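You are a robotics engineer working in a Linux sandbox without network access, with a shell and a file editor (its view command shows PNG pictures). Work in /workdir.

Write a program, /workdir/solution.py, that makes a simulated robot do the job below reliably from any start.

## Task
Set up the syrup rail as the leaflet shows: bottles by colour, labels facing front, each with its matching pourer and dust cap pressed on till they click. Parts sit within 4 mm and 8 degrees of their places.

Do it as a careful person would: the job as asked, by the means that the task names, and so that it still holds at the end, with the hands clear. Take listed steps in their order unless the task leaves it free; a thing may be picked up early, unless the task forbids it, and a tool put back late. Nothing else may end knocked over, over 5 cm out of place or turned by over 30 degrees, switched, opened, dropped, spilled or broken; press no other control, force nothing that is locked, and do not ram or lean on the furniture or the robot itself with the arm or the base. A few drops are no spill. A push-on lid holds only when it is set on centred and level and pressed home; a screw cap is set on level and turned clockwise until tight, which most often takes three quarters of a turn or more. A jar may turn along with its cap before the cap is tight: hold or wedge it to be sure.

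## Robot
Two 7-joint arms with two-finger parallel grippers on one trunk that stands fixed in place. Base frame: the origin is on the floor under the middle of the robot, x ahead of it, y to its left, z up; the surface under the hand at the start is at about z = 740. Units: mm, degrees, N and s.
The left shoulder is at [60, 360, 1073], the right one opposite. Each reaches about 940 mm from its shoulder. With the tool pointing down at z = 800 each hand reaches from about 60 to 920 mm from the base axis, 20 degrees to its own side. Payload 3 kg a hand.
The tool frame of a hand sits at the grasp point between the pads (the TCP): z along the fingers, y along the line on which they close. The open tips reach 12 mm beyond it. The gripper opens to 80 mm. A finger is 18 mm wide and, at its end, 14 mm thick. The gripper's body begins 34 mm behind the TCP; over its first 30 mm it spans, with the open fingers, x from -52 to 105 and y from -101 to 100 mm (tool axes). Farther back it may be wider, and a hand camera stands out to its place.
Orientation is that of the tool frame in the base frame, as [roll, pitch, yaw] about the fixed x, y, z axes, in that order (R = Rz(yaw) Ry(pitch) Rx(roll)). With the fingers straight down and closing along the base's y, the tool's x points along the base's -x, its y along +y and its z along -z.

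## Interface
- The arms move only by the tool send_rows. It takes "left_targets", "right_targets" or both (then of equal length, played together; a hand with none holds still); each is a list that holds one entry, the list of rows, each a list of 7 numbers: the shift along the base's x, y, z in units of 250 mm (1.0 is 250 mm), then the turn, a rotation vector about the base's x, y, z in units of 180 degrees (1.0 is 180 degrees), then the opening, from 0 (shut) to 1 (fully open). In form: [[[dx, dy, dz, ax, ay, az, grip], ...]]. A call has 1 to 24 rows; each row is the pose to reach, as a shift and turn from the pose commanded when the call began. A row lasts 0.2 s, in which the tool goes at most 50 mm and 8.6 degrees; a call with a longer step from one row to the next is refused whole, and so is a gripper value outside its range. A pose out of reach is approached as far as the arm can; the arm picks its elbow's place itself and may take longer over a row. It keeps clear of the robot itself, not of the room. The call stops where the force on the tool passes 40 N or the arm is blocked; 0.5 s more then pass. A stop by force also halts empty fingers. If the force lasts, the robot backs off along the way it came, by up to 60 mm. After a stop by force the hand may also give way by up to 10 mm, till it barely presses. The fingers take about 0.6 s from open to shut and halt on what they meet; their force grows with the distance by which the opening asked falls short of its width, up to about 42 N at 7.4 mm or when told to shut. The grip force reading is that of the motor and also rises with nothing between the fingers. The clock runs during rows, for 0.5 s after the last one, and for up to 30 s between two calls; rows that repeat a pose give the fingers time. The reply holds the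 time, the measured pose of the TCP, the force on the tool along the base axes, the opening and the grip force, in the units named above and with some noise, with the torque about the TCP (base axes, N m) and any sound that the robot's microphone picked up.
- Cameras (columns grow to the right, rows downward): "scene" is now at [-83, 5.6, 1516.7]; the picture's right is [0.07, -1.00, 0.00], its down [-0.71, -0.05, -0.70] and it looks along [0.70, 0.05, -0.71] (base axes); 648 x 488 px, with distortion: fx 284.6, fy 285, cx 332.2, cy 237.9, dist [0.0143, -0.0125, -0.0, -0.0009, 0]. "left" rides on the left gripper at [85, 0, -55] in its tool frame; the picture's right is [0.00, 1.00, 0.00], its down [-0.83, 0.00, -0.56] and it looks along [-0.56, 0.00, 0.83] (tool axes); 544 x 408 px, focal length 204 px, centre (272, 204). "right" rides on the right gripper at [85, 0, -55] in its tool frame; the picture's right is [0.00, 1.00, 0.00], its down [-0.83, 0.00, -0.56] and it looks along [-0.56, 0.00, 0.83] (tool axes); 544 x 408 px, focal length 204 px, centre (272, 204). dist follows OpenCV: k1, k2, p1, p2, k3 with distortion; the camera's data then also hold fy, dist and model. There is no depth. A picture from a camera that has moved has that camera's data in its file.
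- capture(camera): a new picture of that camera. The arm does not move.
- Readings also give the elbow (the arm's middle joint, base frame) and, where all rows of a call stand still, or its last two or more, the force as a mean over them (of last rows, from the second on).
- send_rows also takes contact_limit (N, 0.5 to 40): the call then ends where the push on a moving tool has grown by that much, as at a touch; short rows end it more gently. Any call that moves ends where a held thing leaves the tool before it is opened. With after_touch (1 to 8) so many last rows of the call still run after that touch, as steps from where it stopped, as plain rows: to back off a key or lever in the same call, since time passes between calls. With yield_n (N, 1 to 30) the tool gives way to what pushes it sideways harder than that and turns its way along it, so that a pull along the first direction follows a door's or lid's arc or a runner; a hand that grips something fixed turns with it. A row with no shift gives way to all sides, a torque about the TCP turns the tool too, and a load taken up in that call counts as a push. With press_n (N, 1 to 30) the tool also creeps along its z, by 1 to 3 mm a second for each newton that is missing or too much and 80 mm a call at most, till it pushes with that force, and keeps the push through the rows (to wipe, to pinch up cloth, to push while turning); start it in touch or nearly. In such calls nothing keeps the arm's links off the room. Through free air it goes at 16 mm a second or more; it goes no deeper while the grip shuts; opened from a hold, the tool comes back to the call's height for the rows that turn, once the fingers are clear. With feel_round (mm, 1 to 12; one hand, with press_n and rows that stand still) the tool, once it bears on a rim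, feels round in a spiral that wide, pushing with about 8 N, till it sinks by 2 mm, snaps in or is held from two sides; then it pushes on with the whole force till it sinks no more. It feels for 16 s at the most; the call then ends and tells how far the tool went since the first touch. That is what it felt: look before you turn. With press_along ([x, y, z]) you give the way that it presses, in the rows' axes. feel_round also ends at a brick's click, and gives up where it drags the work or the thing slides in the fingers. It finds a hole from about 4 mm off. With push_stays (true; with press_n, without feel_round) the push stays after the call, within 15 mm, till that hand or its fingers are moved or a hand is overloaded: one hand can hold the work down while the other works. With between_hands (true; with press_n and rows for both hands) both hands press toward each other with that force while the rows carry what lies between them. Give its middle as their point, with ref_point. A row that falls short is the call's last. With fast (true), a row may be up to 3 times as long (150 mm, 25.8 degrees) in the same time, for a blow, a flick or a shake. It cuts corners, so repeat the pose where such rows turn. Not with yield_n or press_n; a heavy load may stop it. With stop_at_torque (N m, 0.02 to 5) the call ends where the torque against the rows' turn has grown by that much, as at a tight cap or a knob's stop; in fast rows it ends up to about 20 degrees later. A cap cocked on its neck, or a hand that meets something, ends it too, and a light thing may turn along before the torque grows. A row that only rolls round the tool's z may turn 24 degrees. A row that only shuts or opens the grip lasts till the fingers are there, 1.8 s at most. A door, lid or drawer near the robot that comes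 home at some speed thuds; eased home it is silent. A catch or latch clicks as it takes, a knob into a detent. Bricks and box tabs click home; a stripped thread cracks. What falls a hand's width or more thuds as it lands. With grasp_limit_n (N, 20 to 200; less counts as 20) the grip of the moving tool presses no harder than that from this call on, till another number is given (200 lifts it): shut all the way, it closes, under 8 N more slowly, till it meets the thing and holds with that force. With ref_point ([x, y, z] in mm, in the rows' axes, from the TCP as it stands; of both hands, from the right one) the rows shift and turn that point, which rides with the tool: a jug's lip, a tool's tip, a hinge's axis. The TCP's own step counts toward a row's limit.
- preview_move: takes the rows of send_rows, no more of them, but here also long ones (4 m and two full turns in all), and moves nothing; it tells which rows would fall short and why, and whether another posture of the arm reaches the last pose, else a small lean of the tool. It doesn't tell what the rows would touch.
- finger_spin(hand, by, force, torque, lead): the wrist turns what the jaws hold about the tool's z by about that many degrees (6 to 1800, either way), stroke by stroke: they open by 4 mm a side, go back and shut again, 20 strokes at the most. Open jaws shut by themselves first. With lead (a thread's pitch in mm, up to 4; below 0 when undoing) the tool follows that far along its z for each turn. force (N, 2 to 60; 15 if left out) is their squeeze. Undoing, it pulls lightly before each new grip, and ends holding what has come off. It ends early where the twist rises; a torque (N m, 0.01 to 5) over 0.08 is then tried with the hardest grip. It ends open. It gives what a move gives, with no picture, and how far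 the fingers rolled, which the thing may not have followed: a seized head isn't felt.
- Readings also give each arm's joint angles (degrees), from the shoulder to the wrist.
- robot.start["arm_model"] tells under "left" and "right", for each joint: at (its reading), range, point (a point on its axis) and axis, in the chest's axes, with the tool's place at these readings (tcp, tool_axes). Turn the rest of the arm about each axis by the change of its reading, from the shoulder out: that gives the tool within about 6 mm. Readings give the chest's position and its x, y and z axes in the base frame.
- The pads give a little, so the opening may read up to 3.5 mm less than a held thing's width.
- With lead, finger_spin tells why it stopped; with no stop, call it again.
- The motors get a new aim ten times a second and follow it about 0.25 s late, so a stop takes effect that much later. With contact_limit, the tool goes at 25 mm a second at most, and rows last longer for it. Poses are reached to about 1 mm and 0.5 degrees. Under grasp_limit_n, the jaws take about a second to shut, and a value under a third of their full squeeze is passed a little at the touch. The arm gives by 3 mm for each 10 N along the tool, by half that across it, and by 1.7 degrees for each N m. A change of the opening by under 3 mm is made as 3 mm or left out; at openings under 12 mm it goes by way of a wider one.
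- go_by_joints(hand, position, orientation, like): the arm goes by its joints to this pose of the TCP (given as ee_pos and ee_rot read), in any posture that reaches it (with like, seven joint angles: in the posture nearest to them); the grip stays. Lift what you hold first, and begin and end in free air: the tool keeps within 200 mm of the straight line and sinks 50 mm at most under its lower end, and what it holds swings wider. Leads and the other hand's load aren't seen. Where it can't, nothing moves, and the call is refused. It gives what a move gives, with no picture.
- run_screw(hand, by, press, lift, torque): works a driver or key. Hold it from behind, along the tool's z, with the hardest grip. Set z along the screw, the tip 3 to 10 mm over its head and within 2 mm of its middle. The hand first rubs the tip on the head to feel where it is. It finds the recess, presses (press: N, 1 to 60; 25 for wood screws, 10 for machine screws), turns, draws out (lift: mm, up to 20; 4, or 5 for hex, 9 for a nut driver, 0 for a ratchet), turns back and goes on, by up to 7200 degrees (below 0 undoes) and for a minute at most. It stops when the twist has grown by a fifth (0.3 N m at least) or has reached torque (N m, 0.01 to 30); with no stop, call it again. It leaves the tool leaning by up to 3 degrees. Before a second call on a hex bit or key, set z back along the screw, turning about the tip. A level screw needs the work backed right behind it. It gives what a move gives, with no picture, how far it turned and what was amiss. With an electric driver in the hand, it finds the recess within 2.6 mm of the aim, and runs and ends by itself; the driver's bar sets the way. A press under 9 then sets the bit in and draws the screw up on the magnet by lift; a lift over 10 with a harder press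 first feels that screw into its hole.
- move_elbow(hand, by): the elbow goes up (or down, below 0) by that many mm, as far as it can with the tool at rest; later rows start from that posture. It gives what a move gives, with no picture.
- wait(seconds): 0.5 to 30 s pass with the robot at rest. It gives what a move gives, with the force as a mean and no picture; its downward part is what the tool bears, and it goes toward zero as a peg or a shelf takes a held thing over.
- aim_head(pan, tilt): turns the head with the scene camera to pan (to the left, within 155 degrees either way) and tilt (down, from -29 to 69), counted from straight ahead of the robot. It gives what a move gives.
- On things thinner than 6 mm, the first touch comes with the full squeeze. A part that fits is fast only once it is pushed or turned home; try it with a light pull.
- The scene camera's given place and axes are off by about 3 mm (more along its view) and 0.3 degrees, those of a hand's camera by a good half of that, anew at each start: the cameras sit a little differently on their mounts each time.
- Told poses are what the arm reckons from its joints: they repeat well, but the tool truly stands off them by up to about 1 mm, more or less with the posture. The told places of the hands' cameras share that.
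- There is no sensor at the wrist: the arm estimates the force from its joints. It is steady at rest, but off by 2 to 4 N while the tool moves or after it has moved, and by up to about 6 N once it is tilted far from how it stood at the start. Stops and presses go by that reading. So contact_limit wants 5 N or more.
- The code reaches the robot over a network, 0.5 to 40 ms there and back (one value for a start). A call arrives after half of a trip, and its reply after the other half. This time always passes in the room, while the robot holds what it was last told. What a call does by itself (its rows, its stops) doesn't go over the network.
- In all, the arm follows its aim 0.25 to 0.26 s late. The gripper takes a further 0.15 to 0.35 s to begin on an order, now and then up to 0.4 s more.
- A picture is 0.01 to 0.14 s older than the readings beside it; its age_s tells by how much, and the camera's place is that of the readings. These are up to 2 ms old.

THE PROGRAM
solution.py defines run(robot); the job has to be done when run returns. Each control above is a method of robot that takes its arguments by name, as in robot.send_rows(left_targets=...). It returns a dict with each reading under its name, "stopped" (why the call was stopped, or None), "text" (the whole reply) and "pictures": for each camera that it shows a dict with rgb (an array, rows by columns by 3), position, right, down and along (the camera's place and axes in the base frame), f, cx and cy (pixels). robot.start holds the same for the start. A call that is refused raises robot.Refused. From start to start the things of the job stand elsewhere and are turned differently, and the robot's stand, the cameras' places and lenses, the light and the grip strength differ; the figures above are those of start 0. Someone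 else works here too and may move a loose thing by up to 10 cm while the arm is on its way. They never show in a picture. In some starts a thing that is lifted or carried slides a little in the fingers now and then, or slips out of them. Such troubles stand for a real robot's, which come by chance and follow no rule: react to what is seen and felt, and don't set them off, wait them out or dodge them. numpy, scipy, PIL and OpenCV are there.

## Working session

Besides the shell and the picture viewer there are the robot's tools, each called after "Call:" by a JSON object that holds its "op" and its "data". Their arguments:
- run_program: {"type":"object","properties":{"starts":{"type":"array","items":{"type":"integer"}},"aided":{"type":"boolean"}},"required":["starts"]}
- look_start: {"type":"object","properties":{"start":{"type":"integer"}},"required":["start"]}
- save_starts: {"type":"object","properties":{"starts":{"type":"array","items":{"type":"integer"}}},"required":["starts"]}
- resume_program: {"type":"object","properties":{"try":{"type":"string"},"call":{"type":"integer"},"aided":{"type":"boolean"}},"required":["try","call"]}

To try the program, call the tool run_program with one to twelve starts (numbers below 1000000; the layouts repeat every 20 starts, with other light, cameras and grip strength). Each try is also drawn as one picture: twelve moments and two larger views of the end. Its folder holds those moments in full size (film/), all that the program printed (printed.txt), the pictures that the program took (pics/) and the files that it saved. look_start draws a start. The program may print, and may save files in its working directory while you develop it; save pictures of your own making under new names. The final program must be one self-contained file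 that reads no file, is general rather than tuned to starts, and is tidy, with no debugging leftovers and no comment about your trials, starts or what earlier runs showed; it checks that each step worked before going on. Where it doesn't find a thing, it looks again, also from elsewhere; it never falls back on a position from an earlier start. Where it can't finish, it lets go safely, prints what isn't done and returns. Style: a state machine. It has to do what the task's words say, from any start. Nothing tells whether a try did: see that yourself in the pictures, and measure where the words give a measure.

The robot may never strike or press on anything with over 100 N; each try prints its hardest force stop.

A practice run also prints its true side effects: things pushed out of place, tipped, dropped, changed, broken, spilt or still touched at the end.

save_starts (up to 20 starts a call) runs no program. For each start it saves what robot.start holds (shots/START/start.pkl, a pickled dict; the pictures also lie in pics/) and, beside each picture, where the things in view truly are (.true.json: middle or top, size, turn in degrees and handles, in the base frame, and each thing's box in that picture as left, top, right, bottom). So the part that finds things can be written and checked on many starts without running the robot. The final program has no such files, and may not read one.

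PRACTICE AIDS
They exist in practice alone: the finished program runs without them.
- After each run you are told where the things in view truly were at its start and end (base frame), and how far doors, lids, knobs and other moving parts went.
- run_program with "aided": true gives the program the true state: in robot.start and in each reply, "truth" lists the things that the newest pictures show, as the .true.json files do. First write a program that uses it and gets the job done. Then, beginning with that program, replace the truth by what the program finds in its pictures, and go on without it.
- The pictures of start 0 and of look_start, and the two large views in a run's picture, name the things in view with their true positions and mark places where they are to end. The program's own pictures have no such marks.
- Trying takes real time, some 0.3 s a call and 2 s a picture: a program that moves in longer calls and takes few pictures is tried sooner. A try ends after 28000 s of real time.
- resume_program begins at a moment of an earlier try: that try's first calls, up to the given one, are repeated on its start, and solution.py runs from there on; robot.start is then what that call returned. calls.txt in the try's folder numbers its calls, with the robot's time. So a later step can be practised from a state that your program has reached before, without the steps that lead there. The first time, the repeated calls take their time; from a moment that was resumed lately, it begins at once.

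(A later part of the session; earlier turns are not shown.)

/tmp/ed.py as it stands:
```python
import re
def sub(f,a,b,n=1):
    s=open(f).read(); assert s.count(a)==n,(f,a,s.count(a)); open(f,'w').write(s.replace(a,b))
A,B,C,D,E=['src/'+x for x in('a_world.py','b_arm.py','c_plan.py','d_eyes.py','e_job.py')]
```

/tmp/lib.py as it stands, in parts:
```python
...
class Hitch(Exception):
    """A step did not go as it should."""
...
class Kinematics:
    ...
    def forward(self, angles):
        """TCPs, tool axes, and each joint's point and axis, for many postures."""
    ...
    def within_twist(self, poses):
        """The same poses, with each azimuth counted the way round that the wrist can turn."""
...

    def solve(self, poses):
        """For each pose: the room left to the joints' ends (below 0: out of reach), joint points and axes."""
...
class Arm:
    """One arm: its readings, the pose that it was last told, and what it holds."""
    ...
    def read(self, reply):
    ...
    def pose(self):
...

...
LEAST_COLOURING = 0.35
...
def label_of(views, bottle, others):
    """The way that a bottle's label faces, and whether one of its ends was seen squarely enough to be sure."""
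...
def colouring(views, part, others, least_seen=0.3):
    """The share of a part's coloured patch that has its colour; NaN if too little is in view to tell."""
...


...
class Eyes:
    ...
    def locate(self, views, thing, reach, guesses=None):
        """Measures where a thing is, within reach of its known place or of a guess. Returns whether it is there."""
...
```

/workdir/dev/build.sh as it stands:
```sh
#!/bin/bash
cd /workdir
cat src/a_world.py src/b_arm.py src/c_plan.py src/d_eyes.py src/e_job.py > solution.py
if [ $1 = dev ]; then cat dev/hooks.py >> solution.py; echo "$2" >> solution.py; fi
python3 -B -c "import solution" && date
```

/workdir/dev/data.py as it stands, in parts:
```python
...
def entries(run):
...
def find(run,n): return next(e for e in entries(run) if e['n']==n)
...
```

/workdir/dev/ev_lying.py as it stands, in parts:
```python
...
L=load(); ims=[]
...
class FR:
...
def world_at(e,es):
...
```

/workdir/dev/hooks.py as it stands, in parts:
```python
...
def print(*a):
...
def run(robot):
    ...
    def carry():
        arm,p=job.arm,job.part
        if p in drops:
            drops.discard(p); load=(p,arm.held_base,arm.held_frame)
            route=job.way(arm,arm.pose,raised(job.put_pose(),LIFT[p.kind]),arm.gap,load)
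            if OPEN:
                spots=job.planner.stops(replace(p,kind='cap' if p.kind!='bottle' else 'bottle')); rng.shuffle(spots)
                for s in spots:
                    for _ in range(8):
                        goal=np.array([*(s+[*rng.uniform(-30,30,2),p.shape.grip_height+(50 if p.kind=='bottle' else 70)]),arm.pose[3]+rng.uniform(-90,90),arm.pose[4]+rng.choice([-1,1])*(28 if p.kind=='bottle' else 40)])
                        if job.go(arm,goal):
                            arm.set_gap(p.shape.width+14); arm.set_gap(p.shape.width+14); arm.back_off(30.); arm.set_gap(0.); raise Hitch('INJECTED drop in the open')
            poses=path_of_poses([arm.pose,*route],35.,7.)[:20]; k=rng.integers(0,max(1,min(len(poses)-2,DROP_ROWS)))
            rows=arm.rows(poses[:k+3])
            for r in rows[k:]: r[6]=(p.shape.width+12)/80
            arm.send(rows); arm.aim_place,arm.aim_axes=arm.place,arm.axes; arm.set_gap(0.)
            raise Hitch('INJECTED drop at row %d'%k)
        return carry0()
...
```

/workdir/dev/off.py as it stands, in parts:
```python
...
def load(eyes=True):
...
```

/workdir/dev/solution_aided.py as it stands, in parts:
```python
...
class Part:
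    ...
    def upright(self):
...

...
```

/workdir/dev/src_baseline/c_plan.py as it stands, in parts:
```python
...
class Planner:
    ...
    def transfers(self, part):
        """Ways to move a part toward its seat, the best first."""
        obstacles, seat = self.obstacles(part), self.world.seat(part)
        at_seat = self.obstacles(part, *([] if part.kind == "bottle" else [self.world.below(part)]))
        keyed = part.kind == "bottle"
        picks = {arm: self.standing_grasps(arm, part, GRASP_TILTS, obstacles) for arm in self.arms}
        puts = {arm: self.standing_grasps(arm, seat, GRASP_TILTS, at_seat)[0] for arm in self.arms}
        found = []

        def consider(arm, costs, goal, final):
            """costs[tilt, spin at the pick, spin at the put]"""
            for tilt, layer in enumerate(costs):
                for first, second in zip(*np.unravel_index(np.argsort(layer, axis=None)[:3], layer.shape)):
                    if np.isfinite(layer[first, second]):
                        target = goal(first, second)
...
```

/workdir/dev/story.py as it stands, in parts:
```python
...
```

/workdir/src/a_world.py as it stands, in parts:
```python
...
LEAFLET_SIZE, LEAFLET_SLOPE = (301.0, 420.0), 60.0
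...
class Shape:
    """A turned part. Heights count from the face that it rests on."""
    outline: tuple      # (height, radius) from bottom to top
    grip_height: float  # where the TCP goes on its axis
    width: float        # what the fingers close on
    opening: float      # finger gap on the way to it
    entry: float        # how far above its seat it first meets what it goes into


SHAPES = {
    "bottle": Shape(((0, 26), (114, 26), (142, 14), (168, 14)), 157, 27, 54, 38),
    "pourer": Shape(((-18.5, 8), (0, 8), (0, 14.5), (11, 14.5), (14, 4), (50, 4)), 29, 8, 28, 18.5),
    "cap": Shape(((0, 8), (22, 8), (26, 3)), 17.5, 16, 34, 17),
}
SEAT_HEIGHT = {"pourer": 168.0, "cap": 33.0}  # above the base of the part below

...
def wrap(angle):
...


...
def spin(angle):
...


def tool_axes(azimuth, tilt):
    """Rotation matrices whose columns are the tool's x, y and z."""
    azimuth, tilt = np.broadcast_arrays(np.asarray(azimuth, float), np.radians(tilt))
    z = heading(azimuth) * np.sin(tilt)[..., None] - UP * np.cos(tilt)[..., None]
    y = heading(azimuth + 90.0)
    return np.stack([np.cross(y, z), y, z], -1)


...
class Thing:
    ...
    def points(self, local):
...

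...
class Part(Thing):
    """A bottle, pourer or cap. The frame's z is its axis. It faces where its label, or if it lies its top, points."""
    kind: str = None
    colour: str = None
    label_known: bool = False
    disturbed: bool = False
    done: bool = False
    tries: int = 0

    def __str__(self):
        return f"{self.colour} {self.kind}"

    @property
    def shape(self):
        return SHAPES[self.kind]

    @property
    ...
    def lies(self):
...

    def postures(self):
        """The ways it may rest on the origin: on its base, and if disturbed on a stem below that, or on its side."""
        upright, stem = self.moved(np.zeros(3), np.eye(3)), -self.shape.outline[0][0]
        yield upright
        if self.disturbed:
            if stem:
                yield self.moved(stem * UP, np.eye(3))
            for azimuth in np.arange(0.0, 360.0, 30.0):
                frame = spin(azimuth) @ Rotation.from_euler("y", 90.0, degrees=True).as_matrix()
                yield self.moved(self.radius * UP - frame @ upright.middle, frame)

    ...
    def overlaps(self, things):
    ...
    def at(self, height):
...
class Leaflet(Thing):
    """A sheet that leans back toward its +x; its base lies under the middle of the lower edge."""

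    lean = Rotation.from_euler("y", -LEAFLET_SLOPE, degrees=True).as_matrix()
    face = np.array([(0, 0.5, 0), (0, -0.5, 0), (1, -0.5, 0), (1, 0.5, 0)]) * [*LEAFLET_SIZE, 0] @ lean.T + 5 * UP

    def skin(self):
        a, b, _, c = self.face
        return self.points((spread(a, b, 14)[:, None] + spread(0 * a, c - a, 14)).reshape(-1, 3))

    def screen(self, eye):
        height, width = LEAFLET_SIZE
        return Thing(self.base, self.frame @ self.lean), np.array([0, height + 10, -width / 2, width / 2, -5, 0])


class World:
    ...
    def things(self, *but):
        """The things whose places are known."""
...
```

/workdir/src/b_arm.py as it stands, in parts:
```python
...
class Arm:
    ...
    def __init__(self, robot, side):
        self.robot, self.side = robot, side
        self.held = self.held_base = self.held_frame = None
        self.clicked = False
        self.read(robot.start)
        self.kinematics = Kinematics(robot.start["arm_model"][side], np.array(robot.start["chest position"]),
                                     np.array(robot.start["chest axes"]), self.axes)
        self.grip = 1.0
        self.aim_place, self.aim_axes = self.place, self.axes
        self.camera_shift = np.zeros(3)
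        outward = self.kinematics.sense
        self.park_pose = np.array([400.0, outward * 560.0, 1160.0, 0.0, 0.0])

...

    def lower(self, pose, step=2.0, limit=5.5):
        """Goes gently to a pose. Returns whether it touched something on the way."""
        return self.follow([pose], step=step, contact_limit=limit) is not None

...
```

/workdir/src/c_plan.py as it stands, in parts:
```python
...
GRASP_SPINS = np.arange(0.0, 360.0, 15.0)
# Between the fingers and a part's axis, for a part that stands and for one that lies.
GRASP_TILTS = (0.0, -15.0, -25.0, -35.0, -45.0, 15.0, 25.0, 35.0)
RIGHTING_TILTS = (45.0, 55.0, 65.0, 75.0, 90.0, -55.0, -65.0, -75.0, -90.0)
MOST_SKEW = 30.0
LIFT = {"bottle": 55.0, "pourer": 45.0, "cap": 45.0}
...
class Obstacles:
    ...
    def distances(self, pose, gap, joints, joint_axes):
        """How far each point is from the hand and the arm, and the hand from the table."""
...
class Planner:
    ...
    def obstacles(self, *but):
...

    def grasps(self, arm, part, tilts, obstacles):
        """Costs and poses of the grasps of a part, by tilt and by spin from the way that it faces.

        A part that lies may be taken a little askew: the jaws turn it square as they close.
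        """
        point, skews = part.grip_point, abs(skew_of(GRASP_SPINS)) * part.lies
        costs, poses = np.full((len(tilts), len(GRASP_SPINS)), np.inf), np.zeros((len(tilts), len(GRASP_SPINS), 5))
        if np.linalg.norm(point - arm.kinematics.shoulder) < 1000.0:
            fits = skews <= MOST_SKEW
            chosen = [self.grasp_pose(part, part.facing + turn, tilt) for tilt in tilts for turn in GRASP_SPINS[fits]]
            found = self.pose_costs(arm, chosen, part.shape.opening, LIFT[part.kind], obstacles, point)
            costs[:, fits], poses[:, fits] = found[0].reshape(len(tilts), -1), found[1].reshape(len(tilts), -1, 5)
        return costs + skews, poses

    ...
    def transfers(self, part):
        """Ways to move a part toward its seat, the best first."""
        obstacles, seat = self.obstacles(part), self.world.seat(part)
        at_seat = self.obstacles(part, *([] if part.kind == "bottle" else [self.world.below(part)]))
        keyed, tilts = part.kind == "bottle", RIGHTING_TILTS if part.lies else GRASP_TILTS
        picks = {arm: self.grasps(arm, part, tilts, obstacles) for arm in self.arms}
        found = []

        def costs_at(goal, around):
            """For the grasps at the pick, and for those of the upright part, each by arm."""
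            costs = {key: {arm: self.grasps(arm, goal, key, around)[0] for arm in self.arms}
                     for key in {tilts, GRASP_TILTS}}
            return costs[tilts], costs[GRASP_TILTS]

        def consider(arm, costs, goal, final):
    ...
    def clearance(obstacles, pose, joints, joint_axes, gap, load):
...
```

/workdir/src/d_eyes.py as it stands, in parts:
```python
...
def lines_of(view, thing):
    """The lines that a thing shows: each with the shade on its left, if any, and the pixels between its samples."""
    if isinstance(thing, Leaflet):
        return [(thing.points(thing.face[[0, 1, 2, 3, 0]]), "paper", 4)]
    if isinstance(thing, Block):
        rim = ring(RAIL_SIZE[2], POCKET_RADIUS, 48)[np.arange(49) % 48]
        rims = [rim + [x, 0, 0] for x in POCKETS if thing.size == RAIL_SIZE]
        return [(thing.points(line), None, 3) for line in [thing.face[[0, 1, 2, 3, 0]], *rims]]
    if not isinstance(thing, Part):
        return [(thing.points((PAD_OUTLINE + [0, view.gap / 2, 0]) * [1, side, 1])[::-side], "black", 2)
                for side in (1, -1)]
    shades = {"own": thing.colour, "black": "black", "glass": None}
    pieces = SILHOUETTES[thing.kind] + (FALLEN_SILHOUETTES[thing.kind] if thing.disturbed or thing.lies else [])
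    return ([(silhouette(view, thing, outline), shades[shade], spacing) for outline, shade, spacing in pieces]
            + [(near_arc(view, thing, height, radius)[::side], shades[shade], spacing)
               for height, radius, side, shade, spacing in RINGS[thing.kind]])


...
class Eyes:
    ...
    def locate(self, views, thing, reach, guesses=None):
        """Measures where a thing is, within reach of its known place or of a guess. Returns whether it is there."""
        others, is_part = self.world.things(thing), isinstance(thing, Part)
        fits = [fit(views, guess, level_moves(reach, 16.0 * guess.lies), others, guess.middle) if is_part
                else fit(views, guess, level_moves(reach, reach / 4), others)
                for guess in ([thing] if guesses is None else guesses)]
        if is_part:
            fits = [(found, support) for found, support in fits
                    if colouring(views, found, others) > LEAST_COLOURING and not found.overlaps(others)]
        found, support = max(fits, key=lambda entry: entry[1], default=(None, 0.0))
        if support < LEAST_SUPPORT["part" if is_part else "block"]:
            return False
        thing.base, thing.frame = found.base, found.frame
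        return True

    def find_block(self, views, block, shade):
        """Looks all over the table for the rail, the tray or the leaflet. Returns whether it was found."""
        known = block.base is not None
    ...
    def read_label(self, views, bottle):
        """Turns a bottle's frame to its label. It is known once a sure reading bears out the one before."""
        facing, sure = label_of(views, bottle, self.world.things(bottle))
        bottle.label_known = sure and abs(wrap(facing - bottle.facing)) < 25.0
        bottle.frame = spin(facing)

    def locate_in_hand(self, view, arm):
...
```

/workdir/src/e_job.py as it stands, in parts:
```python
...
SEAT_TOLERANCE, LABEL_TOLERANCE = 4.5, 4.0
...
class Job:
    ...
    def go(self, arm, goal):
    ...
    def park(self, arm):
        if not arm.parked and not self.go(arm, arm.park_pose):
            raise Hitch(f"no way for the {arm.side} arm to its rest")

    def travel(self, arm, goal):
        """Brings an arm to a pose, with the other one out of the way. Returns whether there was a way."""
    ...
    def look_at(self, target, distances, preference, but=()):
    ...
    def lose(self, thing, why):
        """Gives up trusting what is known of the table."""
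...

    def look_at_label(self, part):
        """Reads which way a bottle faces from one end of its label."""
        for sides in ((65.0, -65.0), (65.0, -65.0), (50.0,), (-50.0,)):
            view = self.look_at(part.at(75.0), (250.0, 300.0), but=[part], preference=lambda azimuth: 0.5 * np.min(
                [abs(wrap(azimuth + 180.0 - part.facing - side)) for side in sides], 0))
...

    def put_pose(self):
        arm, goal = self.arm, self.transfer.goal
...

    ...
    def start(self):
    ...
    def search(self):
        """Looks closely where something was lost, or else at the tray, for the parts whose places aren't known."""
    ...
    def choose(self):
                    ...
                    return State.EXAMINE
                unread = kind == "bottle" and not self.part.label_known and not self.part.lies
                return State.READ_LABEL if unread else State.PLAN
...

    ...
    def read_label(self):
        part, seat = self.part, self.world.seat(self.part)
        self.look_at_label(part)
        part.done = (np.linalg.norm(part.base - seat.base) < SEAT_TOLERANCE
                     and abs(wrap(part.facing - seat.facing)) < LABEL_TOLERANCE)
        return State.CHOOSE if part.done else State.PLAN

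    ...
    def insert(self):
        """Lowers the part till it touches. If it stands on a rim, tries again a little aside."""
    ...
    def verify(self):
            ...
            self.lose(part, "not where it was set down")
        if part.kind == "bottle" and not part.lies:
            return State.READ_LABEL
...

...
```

```bash
cd /workdir; sed -n 272,279p runs/020_start126/debug.txt | cut -c1-120; python3 dev/story.py 020_start127 | grep -v "reco locate" | cut -c1-140 | head -22; echo ...; python3 dev/story.py 020_start129 | grep "^!!" | cut -c1-110 | uniq -c | head -30
```

```text
    #160 send l [ 620.7 -189.4  793. ] q [ 37  68  13  53 -14  61   4] F [ 1.   0.3 -0.7] gap 27.9
    #161 send l [ 620.4 -190.1  793.1] q [ 37  68  13  53 -14  61   4] F [ 0.8 -0.1 -1.3] gap 8.6
    #162 send l [ 620.1 -189.9  837.7] q [ 37  63  14  55 -14  63   4] F [ 0.2 -0.1 -1.6] gap 8.6
    #163 picture left
      locate_in_hand True red pourer [ 619.9 -189.7  808.6] 0.0 d [0. 0. 0.] ERR [-0.1  0.3 -0.6] s 0.52 0.52 0.52 0.32 
    #166 send l [464.1 118.  854.9] q [-54  41  72 152  14   2 -92] F [-1.2 -1.  -1.4] gap 8.6 stopped in row 16 (left h
!! carry, red pourer: the left arm was stopped: stopped in row 16 (left hand): the force on the tool passed its limit at
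  [recover]
== 020_start127
!! carry, blue bottle: INJECTED drop in the open
!! recover, blue bottle: not where it was
  surv locate True blue bottle [577.9 59.1 766. ] 121.4 ERR [ 1.2 -1.2 0. ] yaw -0.6 tilt 90 est 90 s [0.44, 0.44]
  exam locate True blue bottle [577.5 59.1 766. ] 121.7 ERR [ 0.4 -1.4 0. ] yaw -0.3 tilt 90 est 90 s [0.42, 0.27]
#100 t=223 blue bottle left pick [495. 192.8 766. -58.3 -0. ] az 90 cost 82 RELAY [675. 500. 740.]
  appr locate True blue bottle [577.7 59.9 766. ] 121.7 ERR [ 0.6 -0.6 0. ] yaw -0.3 tilt 90 est 90 s [0.38]
  gras locate_in_hand True blue bottle [577.5 60.4 820.4] 121.8 ERR [ 2.3 -3.2 23.8] yaw -24.2 tilt 71 est 90 s [0.31, 0.31]
!! carry, blue bottle: the left arm was stopped: stopped in row 4 (left hand): the held thing left the tool; the commanded pose is
!! recover, blue bottle: not where it was
  surv locate True blue bottle [537.7 91.3 766. ] 123.4 ERR [ 1.5 -0.5 0. ] yaw 0.4 tilt 90 est 90 s [0.38, 0.38]
  exam locate True blue bottle [536.8 91.3 766. ] 123.5 ERR [ 0.4 -0.6 0. ] yaw 0.5 tilt 90 est 90 s [0.36, 0.28]
#139 t=330 blue bottle left pick [450.2 222.3 766. -56.5 -0. ] az 90 cost 85 RELAY [675. 500. 740.]
  appr locate True blue bottle [537.1 92. 766. ] 123.3 ERR [1. 0.2 0. ] yaw 0.3 tilt 90 est 90 s [0.4]
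  gras locate_in_hand True blue bottle [539.8 87.7 816.5] 123.3 ERR [ 4.7 -5.1 10.8] yaw -3.7 tilt 78 est 90 s [0.38, 0.38]
  carr locate_in_hand True blue bottle [675.1 490.1 782.6] -90.1 ERR [ -0.8 23.1 -25.4] yaw -15.1 tilt 29 est 0 s [0.3, 0.3]
  carr locate_in_hand True blue bottle [675.1 500.3 795.1] -90.0 ERR [ -0.8 22.3 -24.9] yaw -15.0 tilt 28 est 0 s [0.34, 0.34]
  veri locate True blue bottle [674.3 508.6 740. ] -90.1 ERR [ 5.3 -24.4 58. ] yaw -3.1 tilt 90 est 0 s [0.19]
  read locate False blue bottle [674.3 508.6 740. ] -90.1 ERR [ 5.3 -24.4 58. ] yaw -3.1 tilt 90 est 0 s [0.07]
!! read_label, blue bottle: not where it was
  surv locate True blue bottle [673.4 447. 766. ] 92.8 ERR [ 0.3 -2.1 0. ] yaw 179.8 tilt 90 est 90 s [0.44, 0.39]
  exam locate True blue bottle [672.4 448.8 766. ] 92.6 ERR [-0.3 -0.3 0. ] yaw 179.6 tilt 90 est 90 s [0.52, 0.52]
...
      1 !! carry, red bottle: INJECTED drop in the open
      1 !! recover, red bottle: not where it was
      1 !! verify, red bottle: not where it was set down
      1 !! read_label, red bottle: not where it was
      3 !! verify, red bottle: not where it was set down
      1 !! approach, red bottle: not where it was
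      1 !! carry, purple pourer: INJECTED drop in the open
      1 !! recover, purple pourer: not where it was
      3 !! carry, purple pourer: its place is not where it was
      1 !! carry, purple pourer: not seen in the hand
      1 !! insert, purple pourer: it does not go in
      1 !! let_go, purple pourer: set down on the way
      1 !! carry, blue pourer: INJECTED drop in the open
      1 !! recover, blue pourer: not where it was
      1 !! carry, blue pourer: its place is not where it was
      5 !! read_label, blue bottle: its label can't be made out
      1 !! carry, yellow pourer: INJECTED drop in the open
      1 !! recover, yellow pourer: not where it was
      1 !! carry, purple pourer: its place is not where it was
      1 !! verify, purple pourer: not where it was set down
      1 !! Not done: red bottle, blue bottle, red pourer, yellow pourer, blue pourer, purple pourer, red cap, yellow c
      1 !! cpu 770 s, 273 pictures
```

```bash
cd /workdir; cat > /tmp/a.py <<'E'
import sys; sys.path.insert(0,'dev')
from ev_lying import *
st=pickle.load(open('shots/6/start.pkl','rb')); a=L.Arm(FR(st),'left'); k=a.kinematics
tcp,tool,pts,ax=k.forward(np.array([[-54,41,72,152,14,2,-92.]]))
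print(tcp,tool[0][:,2]); print(pts[0].round())
a.axes=tool[0]; a.place=tcp[0]; a.angles=np.array([-54,41,72,152,14,2,-92.]); print(a.pose)
room,p2,_=k.solve(a.pose[None]); print(room,p2[0].round())
E
python3 -B /tmp/a.py; sed -n 165,167p runs/020_start126/calls.txt | cut -c1-300; grep -h "send" runs/020_*/debug.txt | python3 -c "
import sys,re,numpy as np
q=np.array([list(map(int,re.search(r'q \[([^\]]*)\]',l).group(1).split())) for l in sys.stdin])
print(len(q),q.min(0),q.max(0),np.histogram(abs(q[:,2]),[0,20,30,40,50,60,90])[0])"
```

```text
[[468.51 117.88 858.43]] [ 0.05 -0.65 -0.76]
[[  60.  360. 1073.]
 [  60.  360. 1073.]
 [ 182.  528. 1311.]
 [ 257.  497. 1295.]
 [ 370.  244. 1017.]
 [ 370.  244. 1017.]
 [ 464.  182.  935.]]
[468.51 117.88 858.43 -86.56  40.39]
[30.38] [[  60.  360. 1073.]
 [  60.  360. 1073.]
 [ 113.  336. 1384.]
 [ 187.  302. 1368.]
 [ 405.  198. 1058.]
 [ 405.  198. 1058.]
 [ 465.  183.  935.]]
165 243.1 s preview_move
166 246.9 s send_rows
167 248.1 s send_rows
2498 [ -63  -60 -159   28 -120  -32 -196] [124  82  83 155 145 141 106] [2064  287   81   33    9   14]
```

```bash
cd /workdir; cat > /tmp/a.py <<'E'
import sys; sys.path.insert(0,'dev')
from off import *
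for e in entries('runs/020_start126'):
    if 140<e['n']<185:
        print(e['n'],e['state'],[(n[6:10],t['centre'],t['yaw'],t['tilt']) for n,t in e['T'].items() if n in('small violet bottle','small curacao bottle','syrup rail')])
E
python3 -B /tmp/a.py;  for p in 01[45] 020; do grep -h "send" runs/${p}_*/debug.txt | python3 -c "
import sys,re,numpy as np
q=np.array([list(map(int,re.search(r'q \[([^\]]*)\]',l).group(1).split())) for l in sys.stdin])
print(len(q),q.min(0),q.max(0),np.histogram(q[:,5],[-40,-10,0,10,20,30,190])[0])"; done; grep -h "send" runs/020_*/debug.txt | awk '{print}' | python3 -c "
import sys,re,numpy as np
for l in sys.stdin:
    q=list(map(int,re.search(r'q \[([^\]]*)\]',l).group(1).split()))
    if abs(q[2])>55: print(l[:110].rstrip())" | head -12
```

```text
143 carry [('rail', [653.0, 164.0, 762.0], 154.0, 0), ('cura', [591.0, 194.0, 830.0], 153.0, 0), ('viol', [528.0, 225.0, 885.0], 153.0, 0)]
149 verify [('rail', [653.0, 164.0, 762.0], 154.0, 0), ('cura', [591.0, 194.0, 830.0], 153.0, 0), ('viol', [527.0, 226.0, 830.0], 153.0, 0)]
153 read_label [('rail', [653.0, 164.0, 762.0], 154.0, 0), ('cura', [591.0, 194.0, 830.0], 153.0, 0), ('viol', [527.0, 226.0, 830.0], 153.0, 0)]
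158 approach [('rail', [653.0, 164.0, 762.0], 154.0, 0), ('cura', [591.0, 194.0, 830.0], 153.0, 0), ('viol', [527.0, 226.0, 830.0], 153.0, 0)]
163 grasp [('rail', [653.0, 164.0, 762.0], 154.0, 0), ('cura', [591.0, 194.0, 830.0], 153.0, 0), ('viol', [527.0, 226.0, 830.0], 153.0, 0)]
171 carry [('rail', [653.0, 164.0, 762.0], 154.0, 0), ('cura', [591.0, 194.0, 830.0], 153.0, 0), ('viol', [527.0, 227.0, 830.0], 154.0, 0)]
177 verify [('rail', [653.0, 164.0, 762.0], 154.0, 0), ('cura', [591.0, 194.0, 830.0], 153.0, 0), ('viol', [527.0, 227.0, 830.0], 154.0, 0)]
182 approach [('rail', [653.0, 164.0, 762.0], 154.0, 0), ('cura', [591.0, 194.0, 830.0], 153.0, 0), ('viol', [527.0, 227.0, 830.0], 154.0, 0)]
3825 [ -34  -53  -52   42  -56    7 -189] [ 71  76  46 161  63 105 103] [   0    0    2   22  118 3683]
2498 [ -63  -60 -159   28 -120  -32 -196] [124  82  83 155 145 141 106] [  18    9   37   70  226 2138]
    #166 send l [464.1 118.  854.9] q [-54  41  72 152  14   2 -92] F [-1.2 -1.  -1.4] gap 8.6 stopped in row
    #167 send l [465.4 118.5 895.2] q [-62  37  81 153  15   7 -89] F [-1.5 -1.4 -2.3] gap 8.6
    #168 send l [463.3 118.3 898.9] q [-63  37  83 154  15   8 -88] F [-1.3 -0.7 -2.9] gap 8.6
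    #742 send r [ 400.3 -560.6 1160.1] q [ 106   37 -146  134   20   79  -49] F [ 0.6  1.7 -0.1] gap 28.1
    #748 send r [ 400.4 -559.6 1160.1] q [ 124   32 -159  135   11   76  -41] F [3.4 1.7 0.4] gap 79.9
    #749 send r [ 560.  -129.7 1129.8] q [111  31 -99 110  31  77   2] F [ 3.6  2.6 -0.1] gap 79.9
    #751 send r [ 399.8 -560.  1159.6] q [ 107   37 -146  134   20   79  -49] F [ 2.2 -0.8  0.2] gap 79.9
    #797 send r [ 400.  -559.8 1159.6] q [ 107   37 -146  134   20   79  -50] F [2.4 0.2 0.7] gap 79.9
    #798 send r [ 419.9 -329.7 1129.7] q [ 123   56 -134  141   37   86  -30] F [ 1.  -1.   1.2] gap 79.9
    #800 send r [ 399.9 -560.4 1159.6] q [ 106   37 -146  134   20   79  -50] F [2.8 0.3 0.2] gap 79.9
    #852 send r [ 399.8 -559.7 1159.8] q [ 106   37 -146  134   21   79  -50] F [ 1.1 -1.1  1.8] gap 79.9
    #853 send r [ 599.8 -299.2 1129.9] q [  97   25 -102  112   26   75  -13] F [1.7 0.9 0.4] gap 79.9
```

```bash
cd /workdir; cat > /tmp/a.py <<'E'
import sys; sys.path.insert(0,'dev')
from ev_lying import *
es=entries('runs/020_start126'); e=find('runs/020_start126',163); w=world_at(e,es)
st=pickle.load(open('shots/6/start.pkl','rb')); a=L.Arm(FR(st),'left'); pl=L.Planner(w,[a]); ob=pl.obstacles(w.parts['pourer','red'])
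for z in (895,875,855,840):
    pose=np.array([464,118,z,-86.5,40.4]); room,j,ja=a.kinematics.solve(pose[None]); d,_=ob.distances(pose,8,j[0],ja[0]); print(z,d.min().round(1),ob.points[d.argmin()])
E
python3 -B /tmp/a.py; grep "read_label.*blue bottle" runs/020_start129/debug.txt | sed 's/  */ /g' | cut -c1-125 | head -14; python3 dev/story.py 020_start129 | grep -B9 -m1 "does not go in" | cut -c1-150
```

```text
895 12.3 [577.   191.31 907.5 ]
875 9.4 [513.01 223.57 914.  ]
855 -2.8 [526.66 226.69 914.  ]
840 -13.3 [526.66 226.69 914.  ]
 read_label None blue bottle [489.2 364.7 740. ] 162.5 d [0. 0. 0.] ERR [-0.8 0.7 0. ] yaw -1.5 s 
 read_label None blue bottle [489.4 363.5 740. ] 163.0 d [0. 0. 0.] ERR [-0.6 -0.5 0. ] yaw -1.0 s 
 read_label None blue bottle [683.2 174.4 746. ] -99.2 d [0. 0. 0.] ERR [-0.8 -0.6 0. ] yaw -1.2 s 
 read_label None blue bottle [684.1 174.3 746. ] -149.0 d [0. 0. 0.] ERR [ 0.1 -0.7 0. ] yaw -51.0 s 
 read_label None blue bottle [684. 175.8 746. ] -89.0 d [0. 0. 0.] ERR [-0. 0.8 0. ] yaw 9.0 s 
 read_label None blue bottle [683.8 175. 746. ] -96.0 d [0. 0. 0.] ERR [-0.2 -0. 0. ] yaw 2.0 s 
 read_label None blue bottle [683.1 174.9 746. ] -93.5 d [0. 0. 0.] ERR [-0.9 -0.1 0. ] yaw 4.5 s 
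 read_label None blue bottle [682.2 174.3 746. ] -105.8 d [0. 0. 0.] ERR [-0.8 -0.7 0. ] yaw -2.8 s 
 read_label None blue bottle [682.3 174.4 746. ] -106.8 d [0. 0. 0.] ERR [-0.7 -0.6 0. ] yaw -3.8 s 
 read_label None blue bottle [682.7 175.3 746. ] -102.3 d [0. 0. 0.] ERR [-0.3 0.3 0. ] yaw 0.7 s 
 read_label None blue bottle [682. 175.1 746. ] -105.3 d [0. 0. 0.] ERR [-1. 0.1 0. ] yaw -2.3 s 
!! read_label, blue bottle: its label can't be made out
 read_label None blue bottle [683.4 175.1 746. ] -148.5 d [0. 0. 0.] ERR [0.4 0.1 0. ] yaw -45.5 s 
 read_label None blue bottle [682.8 175.6 746. ] -103.5 d [0. 0. 0.] ERR [-0.2 0.6 0. ] yaw -0.5 s 
  inse locate_in_hand True purple pourer [427.3 28.3 775.4] -15.7 ERR [-13.6 3.1 -3.6] tilt 29 est 90 s [0.19, 0.19]
  inse locate_in_hand True purple pourer [424.6 29.6 775.4] -15.7 ERR [-13.2 3.4 -3.6] tilt 29 est 90 s [0.19, 0.19]
  inse locate_in_hand True purple pourer [422.5 29.6 774.6] -16.2 ERR [-13.3 3.3 -3.4] tilt 29 est 90 s [0.2, 0.2]
  inse locate_in_hand True purple pourer [419.6 28.4 775.1] -15.9 ERR [-12.3 3.1 -3.9] tilt 30 est 90 s [0.19, 0.19]
  inse locate_in_hand True purple pourer [418.6 25.2 774.9] -15.9 ERR [-13.3 2.9 -4.1] tilt 31 est 90 s [0.16, 0.16]
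  inse locate_in_hand True purple pourer [419. 22. 774.4] -15.9 ERR [-12.9 2.7 -3.6] tilt 31 est 90 s [0.19, 0.19]
  inse locate_in_hand True purple pourer [423.1 21. 773.9] -15.9 ERR [-12.7 3.7 -4. ] tilt 31 est 90 s [0.18, 0.18]
  inse locate_in_hand True purple pourer [424.8 20.8 774.2] -15.9 ERR [-13. 3.5 -3.7] tilt 32 est 90 s [0.19, 0.19]
  inse locate_in_hand True purple pourer [428.4 22.2 774.3] -15.9 ERR [-12.5 3.9 -3.7] tilt 32 est 90 s [0.19, 0.18]
!! insert, purple pourer: it does not go in
```

```bash
cd /workdir; cat > /tmp/e4.py <<'E'
exec(open('/tmp/ed.py').read())
sub(A,'''    entry: float        # how far above its seat it first meets what it goes into

''','''    entry: float        # how far above its seat it first meets what it goes into
    side_pitch: float   # of its axis against the plumb line when it lies
    tilts: tuple = (0, -15, -25, -35, -45, 15, 25, 35)  # of the fingers against its axis

''')
sub(A,'157, 27, 54, 38)','157, 27, 54, 38, 90)'); sub(A,'29, 8, 28, 18.5)','29, 8, 28, 18.5, 93)'); sub(A,'17.5, 16, 34, 17)','17.5, 16, 34, 17, 89)')
sub(A,'''SEAT_HEIGHT = {''','''# A part that lies is taken crosswise; a bottle then by its body, as it would swivel about its neck.
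FALLEN_SHAPES = {kind: replace(shape, tilts=(45, 55, 65, 75, 90, -65, -75, -90)) for kind, shape in SHAPES.items()}
FALLEN_SHAPES["bottle"] = replace(SHAPES["bottle"], grip_height=98, width=52, opening=76, tilts=(75, 90, -65, -75, -90))
SEAT_HEIGHT = {''')
sub(A,'''    disturbed: bool = False
''','''    disturbed: bool = False  # it may no longer stand as it did
    fallen: bool = False     # it lay on its side when last seen at rest
''')
sub(A,'''        return SHAPES[self.kind]
''','''        return (FALLEN_SHAPES if self.fallen else SHAPES)[self.kind]
''')
sub(A,'''Rotation.from_euler("y", 90.0, degrees=True).as_matrix()
                yield''','''pitch(self.shape.side_pitch)
                yield''')
sub(A,'''def tool_axes(''','''def pitch(angle):
    return Rotation.from_euler("y", angle, degrees=True).as_matrix()


def tool_axes(''')
sub(A,'''    lean = Rotation.from_euler("y", -LEAFLET_SLOPE, degrees=True).as_matrix()
''','''    lean = pitch(-LEAFLET_SLOPE)
''')
sub(C,'''# Between the fingers and a part's axis, for a part that stands and for one that lies.
GRASP_TILTS = (0.0, -15.0, -25.0, -35.0, -45.0, 15.0, 25.0, 35.0)
RIGHTING_TILTS = (45.0, 55.0, 65.0, 75.0, 90.0, -55.0, -65.0, -75.0, -90.0)
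''','')
sub(C,'def grasps(self, arm, part, tilts, obstacles):','def grasps(self, arm, part, obstacles):')
sub(C,'''        point, skews = part.grip_point, abs''','''        point, tilts, skews = part.grip_point, part.shape.tilts, abs''')
sub(C,'''        keyed, tilts = part.kind == "bottle", RIGHTING_TILTS if part.lies else GRASP_TILTS
        picks = {arm: self.grasps(arm, part, tilts, obstacles) for arm in self.arms}
''','''        keyed = part.kind == "bottle"
        picks = {arm: self.grasps(arm, part, obstacles) for arm in self.arms}
''')
sub(C,'''            """For the grasps at the pick, and for those of the upright part, each by arm."""
            costs = {key: {arm: self.grasps(arm, goal, key, around)[0] for arm in self.arms}
                     for key in {tilts, GRASP_TILTS}}
            return costs[tilts], costs[GRASP_TILTS]
''','''            """Each by arm: of this grasp, and of a later one when the part has stood upright."""
            costs = {fallen: {arm: self.grasps(arm, replace(goal, fallen=fallen), around)[0] for arm in self.arms}
                     for fallen in {part.fallen, False}}
            return costs[part.fallen], costs[False]
''')
sub(D,'''if thing.disturbed or thing.lies else''','''if thing.disturbed or thing.fallen else''')
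sub(D,'''                    if colouring(views, found, others) > LEAST_COLOURING and not found.overlaps(others)]
''','''                    if not (colouring(views, found, others) < LEAST_COLOURING or found.overlaps(others))]
''')
sub(D,'''        thing.base, thing.frame = found.base, found.frame
        return True
''','''        thing.base, thing.frame = found.base, found.frame
        if is_part:
            thing.fallen = thing.lies
        return True
''')
sub(D,'''        """Turns a bottle's frame to its label. It is known once a sure reading bears out the one before."""
        facing, sure = label_of(views, bottle, self.world.things(bottle))
        bottle.label_known = sure and abs(wrap(facing - bottle.facing)) < 25.0
        bottle.frame = spin(facing)
''','''        """Turns a bottle's frame to its label. Returns whether a sure reading bore out the one before."""
        facing, sure = label_of(views, bottle, self.world.things(bottle))
        if sure or not bottle.label_known:
            bottle.label_known = sure and abs(wrap(facing - bottle.facing)) < 25.0
            bottle.frame = spin(facing)
        return sure and bottle.label_known
''')
s=open(E).read(); i=s.index('    def look_at_label'); j=s.index('    def put_pose'); open(E,'w').write(s[:i]+s[j:])
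sub(E,'''        part, seat = self.part, self.world.seat(self.part)
        self.look_at_label(part)
        part.done = (np.linalg.norm(part.base - seat.base) < SEAT_TOLERANCE
''','''        """Reads which way a bottle faces from one end of its label. If none can be seen, what is known stands."""
        part, seat = self.part, self.world.seat(self.part)
        for sides in ((65.0, -65.0), (65.0, -65.0), (47.0,), (-47.0,)):
            view = self.look_at(part.at(75.0), (250.0, 300.0), but=[part], preference=lambda azimuth: 0.5 * np.min(
                [abs(wrap(azimuth + 180.0 - part.facing - side)) for side in sides], 0))
            if not self.eyes.locate([view], part, 20.0):
                self.lose(part, "not where it was")
            if self.eyes.read_label([view], part):
                break
        part.done = (part.label_known and np.linalg.norm(part.base - seat.base) < SEAT_TOLERANCE
''')
sub(E,'''            raise Hitch(f"no way for the {arm.side} arm to its rest")
''','''            raise Hitch(f"no way for the {arm.side} arm to its rest")
        arm.untwist()
''')
sub(B,'''    def lower(self, pose''','''    def untwist(self):
        """At its rest, brings the arm back to its usual posture if the shoulder has turned over."""
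        if abs(self.angles[2]) > 60.0:
            turn = Rotation.from_matrix(tool_axes(*self.park_pose[3:])).as_euler("xyz", degrees=True)
            self.read(self.robot.go_by_joints(hand=self.side, position=self.park_pose[:3].tolist(),
                                              orientation=turn.tolist(), like=self.usual_angles))
            self.aim_place, self.aim_axes = self.place, self.axes

    def lower(self, pose''')
sub(B,'''        self.grip = 1.0
''','''        self.grip, self.usual_angles = 1.0, self.angles.tolist()
''')
sub(E,'''        if part.kind == "bottle" and not part.lies:''','''        if part.kind == "bottle" and not part.fallen:''')
sub(E,'''not self.part.label_known and not self.part.lies''','''not self.part.label_known and not self.part.fallen''')
sub('dev/hooks.py','''                        if job.go(arm,goal):''','''                        gg=arm.kinematics.within_twist(goal); _,jj,ja=arm.kinematics.solve(gg[None])
                        if job.planner.clearance(job.planner.obstacles(p),gg,jj[0],ja[0],50.,load)>20 and job.go(arm,goal):''')
sub('dev/hooks.py',"replace(p,kind='cap' if","replace(p,fallen=False,kind='cap' if")
E
python3 /tmp/e4.py && python3 -B dev/ev_lying2.py 2>&1 | tail -1 | cut -c1-150; dev/build.sh dev "DROP={'bottle':.2,'pourer':.5,'cap':.3}; SEED=1; OPEN=True; NPRINT=0; MOST_TRIES=5"
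```

```text
125 red pourer     rail y -152 x  -33 ang  66        8  3  5  5  2  0  0 tr  0 | 10  3  5  5  2  0  0 tr  0 |
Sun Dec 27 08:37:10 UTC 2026
```

Call:
{"op": "run_program", "data": {"starts": [127,129,130], "aided": true}}

```text
start 127: the program ran to its end; ended at 1544 s after 787 calls; force stops 0; side effects: none; picture: runs/021_start127/film.png
truly, at the start (base frame, mm): syrup rail middle [676.0, 33.0, 762.0], turned -91.0 degrees; small grenadine bottle middle [696.0, 291.0, 824.0], turned -63.0 degrees; small mint bottle middle [763.0, 381.0, 824.0], turned -142.0 degrees; small banana bottle middle [892.0, 165.0, 824.0], turned -52.0 degrees; small curacao bottle middle [536.0, 257.0, 824.0], turned -109.0 degrees; small violet bottle middle [525.0, 361.0, 824.0], turned -43.0 degrees; red pourer middle [768.0, -242.0, 780.0], turned -87.0 degrees; red dust cap middle [668.0, -310.0, 777.0], turned -87.0 degrees; green pourer middle [612.0, -251.0, 780.0], turned -87.0 degrees; green dust cap middle [824.0, -301.0, 777.0], turned -87.0 degrees; yellow pourer middle [820.0, -239.0, 780.0], turned -87.0 degrees; yellow dust cap middle [616.0, -313.0, 777.0], turned -87.0 degrees; blue pourer middle [664.0, -248.0, 780.0], turned -87.0 degrees; blue dust cap middle [720.0, -307.0, 777.0], turned -87.0 degrees; purple pourer middle [716.0, -245.0, 780.0], turned -87.0 degrees; purple dust cap middle [772.0, -304.0, 777.0], turned -87.0 degrees
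truly, at the end (base frame, mm): syrup rail middle [676.0, 33.0, 762.0], turned -91.0 degrees; small grenadine bottle middle [680.0, 172.0, 830.0], turned -91.0 degrees; small mint bottle middle [679.0, 102.0, 830.0], turned -91.0 degrees; small banana bottle middle [677.0, 33.0, 830.0], turned -91.0 degrees; small curacao bottle middle [674.0, -36.0, 830.0], turned -92.0 degrees; small violet bottle middle [675.0, -107.0, 830.0], turned -91.0 degrees; red pourer middle [680.0, 172.0, 930.0], turned 152.0 degrees; red dust cap middle [680.0, 172.0, 960.0], turned 125.0 degrees; green pourer middle [550.0, -76.0, 754.0], turned -68.0 degrees; green dust cap middle [824.0, -301.0, 777.0], turned -87.0 degrees; yellow pourer middle [677.0, 33.0, 930.0], turned 67.0 degrees; yellow dust cap middle [677.0, 33.0, 960.0], turned 85.0 degrees; blue pourer middle [674.0, -36.0, 930.0], turned -73.0 degrees; blue dust cap middle [674.0, -36.0, 960.0], turned -114.0 degrees; purple pourer middle [675.0, -107.0, 930.0], turned -27.0 degrees; purple dust cap middle [675.0, -107.0, 960.0], turned -57.0 degrees
Not done: green pourer, green cap
cpu 488 s, 160 pictures

start 129: the program ran to its end; ended at 1232 s after 837 calls; force stops 0; side effects: none; picture: runs/021_start129/film.png
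truly, at the start (base frame, mm): syrup rail middle [614.0, 185.0, 762.0], turned -9.0 degrees; small grenadine bottle middle [652.0, 349.0, 824.0], turned -76.0 degrees; small mint bottle middle [779.0, 503.0, 824.0], turned -127.0 degrees; small banana bottle middle [760.0, 323.0, 824.0], turned -73.0 degrees; small curacao bottle middle [490.0, 364.0, 824.0], turned -106.0 degrees; small violet bottle middle [574.0, 455.0, 824.0], turned -57.0 degrees; red pourer middle [612.0, 5.0, 780.0], turned -63.0 degrees; red dust cap middle [548.0, -98.0, 777.0], turned -63.0 degrees; green pourer middle [473.0, -67.0, 780.0], turned -63.0 degrees; green dust cap middle [686.0, -26.0, 777.0], turned -63.0 degrees; yellow pourer middle [658.0, 29.0, 780.0], turned -63.0 degrees; yellow dust cap middle [502.0, -122.0, 777.0], turned -63.0 degrees; blue pourer middle [519.0, -43.0, 780.0], turned -63.0 degrees; blue dust cap middle [594.0, -74.0, 777.0], turned -63.0 degrees; purple pourer middle [566.0, -19.0, 780.0], turned -63.0 degrees; purple dust cap middle [640.0, -50.0, 777.0], turned -63.0 degrees
truly, at the end (base frame, mm): syrup rail middle [614.0, 185.0, 762.0], turned -9.0 degrees; small grenadine bottle middle [477.0, 206.0, 830.0], turned -8.0 degrees; small mint bottle middle [545.0, 195.0, 830.0], turned -7.0 degrees; small banana bottle middle [614.0, 186.0, 830.0], turned -8.0 degrees; small curacao bottle middle [685.0, 176.0, 830.0], turned -7.0 degrees; small violet bottle middle [753.0, 165.0, 830.0], turned -8.0 degrees; red pourer middle [477.0, 206.0, 930.0], turned -56.0 degrees; red dust cap middle [477.0, 206.0, 960.0], turned -72.0 degrees; green pourer middle [545.0, 195.0, 930.0], turned -41.0 degrees; green dust cap middle [545.0, 195.0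, 960.0], turned -51.0 degrees; yellow pourer middle [614.0, 186.0, 930.0], turned -32.0 degrees; yellow dust cap middle [614.0, 186.0, 960.0], turned -71.0 degrees; blue pourer middle [840.0, -46.0, 754.0], turned -36.0 degrees; blue dust cap middle [594.0, -74.0, 777.0], turned -63.0 degrees; purple pourer middle [753.0, 165.0, 930.0], turned 54.0 degrees; purple dust cap middle [753.0, 165.0, 960.0], turned -57.0 degrees
Not done: blue pourer, blue cap
cpu 247 s, 178 pictures

start 130: the program ran to its end; ended at 799 s after 511 calls; force stops 0; side effects: none; picture: runs/021_start130/film.png
truly, at the start (base frame, mm): syrup rail middle [708.0, 101.0, 762.0], turned -89.0 degrees; small grenadine bottle middle [694.0, 332.0, 824.0], turned -67.0 degrees; small mint bottle middle [765.0, 475.0, 824.0], turned -101.0 degrees; small banana bottle middle [839.0, 332.0, 824.0], turned -160.0 degrees; small curacao bottle middle [601.0, 341.0, 824.0], turned -83.0 degrees; small violet bottle middle [623.0, 449.0, 824.0], turned -80.0 degrees; red pourer middle [699.0, -203.0, 780.0], turned -112.0 degrees; red dust cap middle [579.0, -222.0, 777.0], turned -112.0 degrees; green pourer middle [554.0, -145.0, 780.0], turned -112.0 degrees; green dust cap middle [724.0, -280.0, 777.0], turned -112.0 degrees; yellow pourer middle [747.0, -222.0, 780.0], turned -112.0 degrees; yellow dust cap middle [531.0, -202.0, 777.0], turned -112.0 degrees; blue pourer middle [602.0, -164.0, 780.0], turned -112.0 degrees; blue dust cap middle [627.0, -241.0, 777.0], turned -112.0 degrees; purple pourer middle [650.0, -183.0, 780.0], turned -112.0 degrees; purple dust cap middle [676.0, -260.0, 777.0], turned -112.0 degrees
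truly, at the end (base frame, mm): syrup rail middle [708.0, 101.0, 762.0], turned -89.0 degrees; small grenadine bottle middle [705.0, 242.0, 830.0], turned -88.0 degrees; small mint bottle middle [708.0, 171.0, 830.0], turned -88.0 degrees; small banana bottle middle [709.0, 103.0, 830.0], turned -87.0 degrees; small curacao bottle middle [710.0, 29.0, 830.0], turned -88.0 degrees; small violet bottle middle [712.0, -39.0, 830.0], turned -88.0 degrees; red pourer middle [705.0, 242.0, 930.0], turned 32.0 degrees; red dust cap middle [579.0, -222.0, 777.0], turned -112.0 degrees; green pourer middle [708.0, 171.0, 930.0], turned -111.0 degrees; green dust cap middle [370.0, 265.0, 748.0], turned 178.0 degrees; yellow pourer middle [709.0, 103.0, 930.0], turned 40.0 degrees; yellow dust cap middle [709.0, 103.0, 960.0], turned -81.0 degrees; blue pourer middle [710.0, 29.0, 930.0], turned 103.0 degrees; blue dust cap middle [710.0, 29.0, 960.0], turned -95.0 degrees; purple pourer middle [712.0, -39.0, 930.0], turned -81.0 degrees; purple dust cap middle [712.0, -39.0, 960.0], turned -95.0 degrees
Not done: red cap, green cap
cpu 143 s, 103 pictures
```

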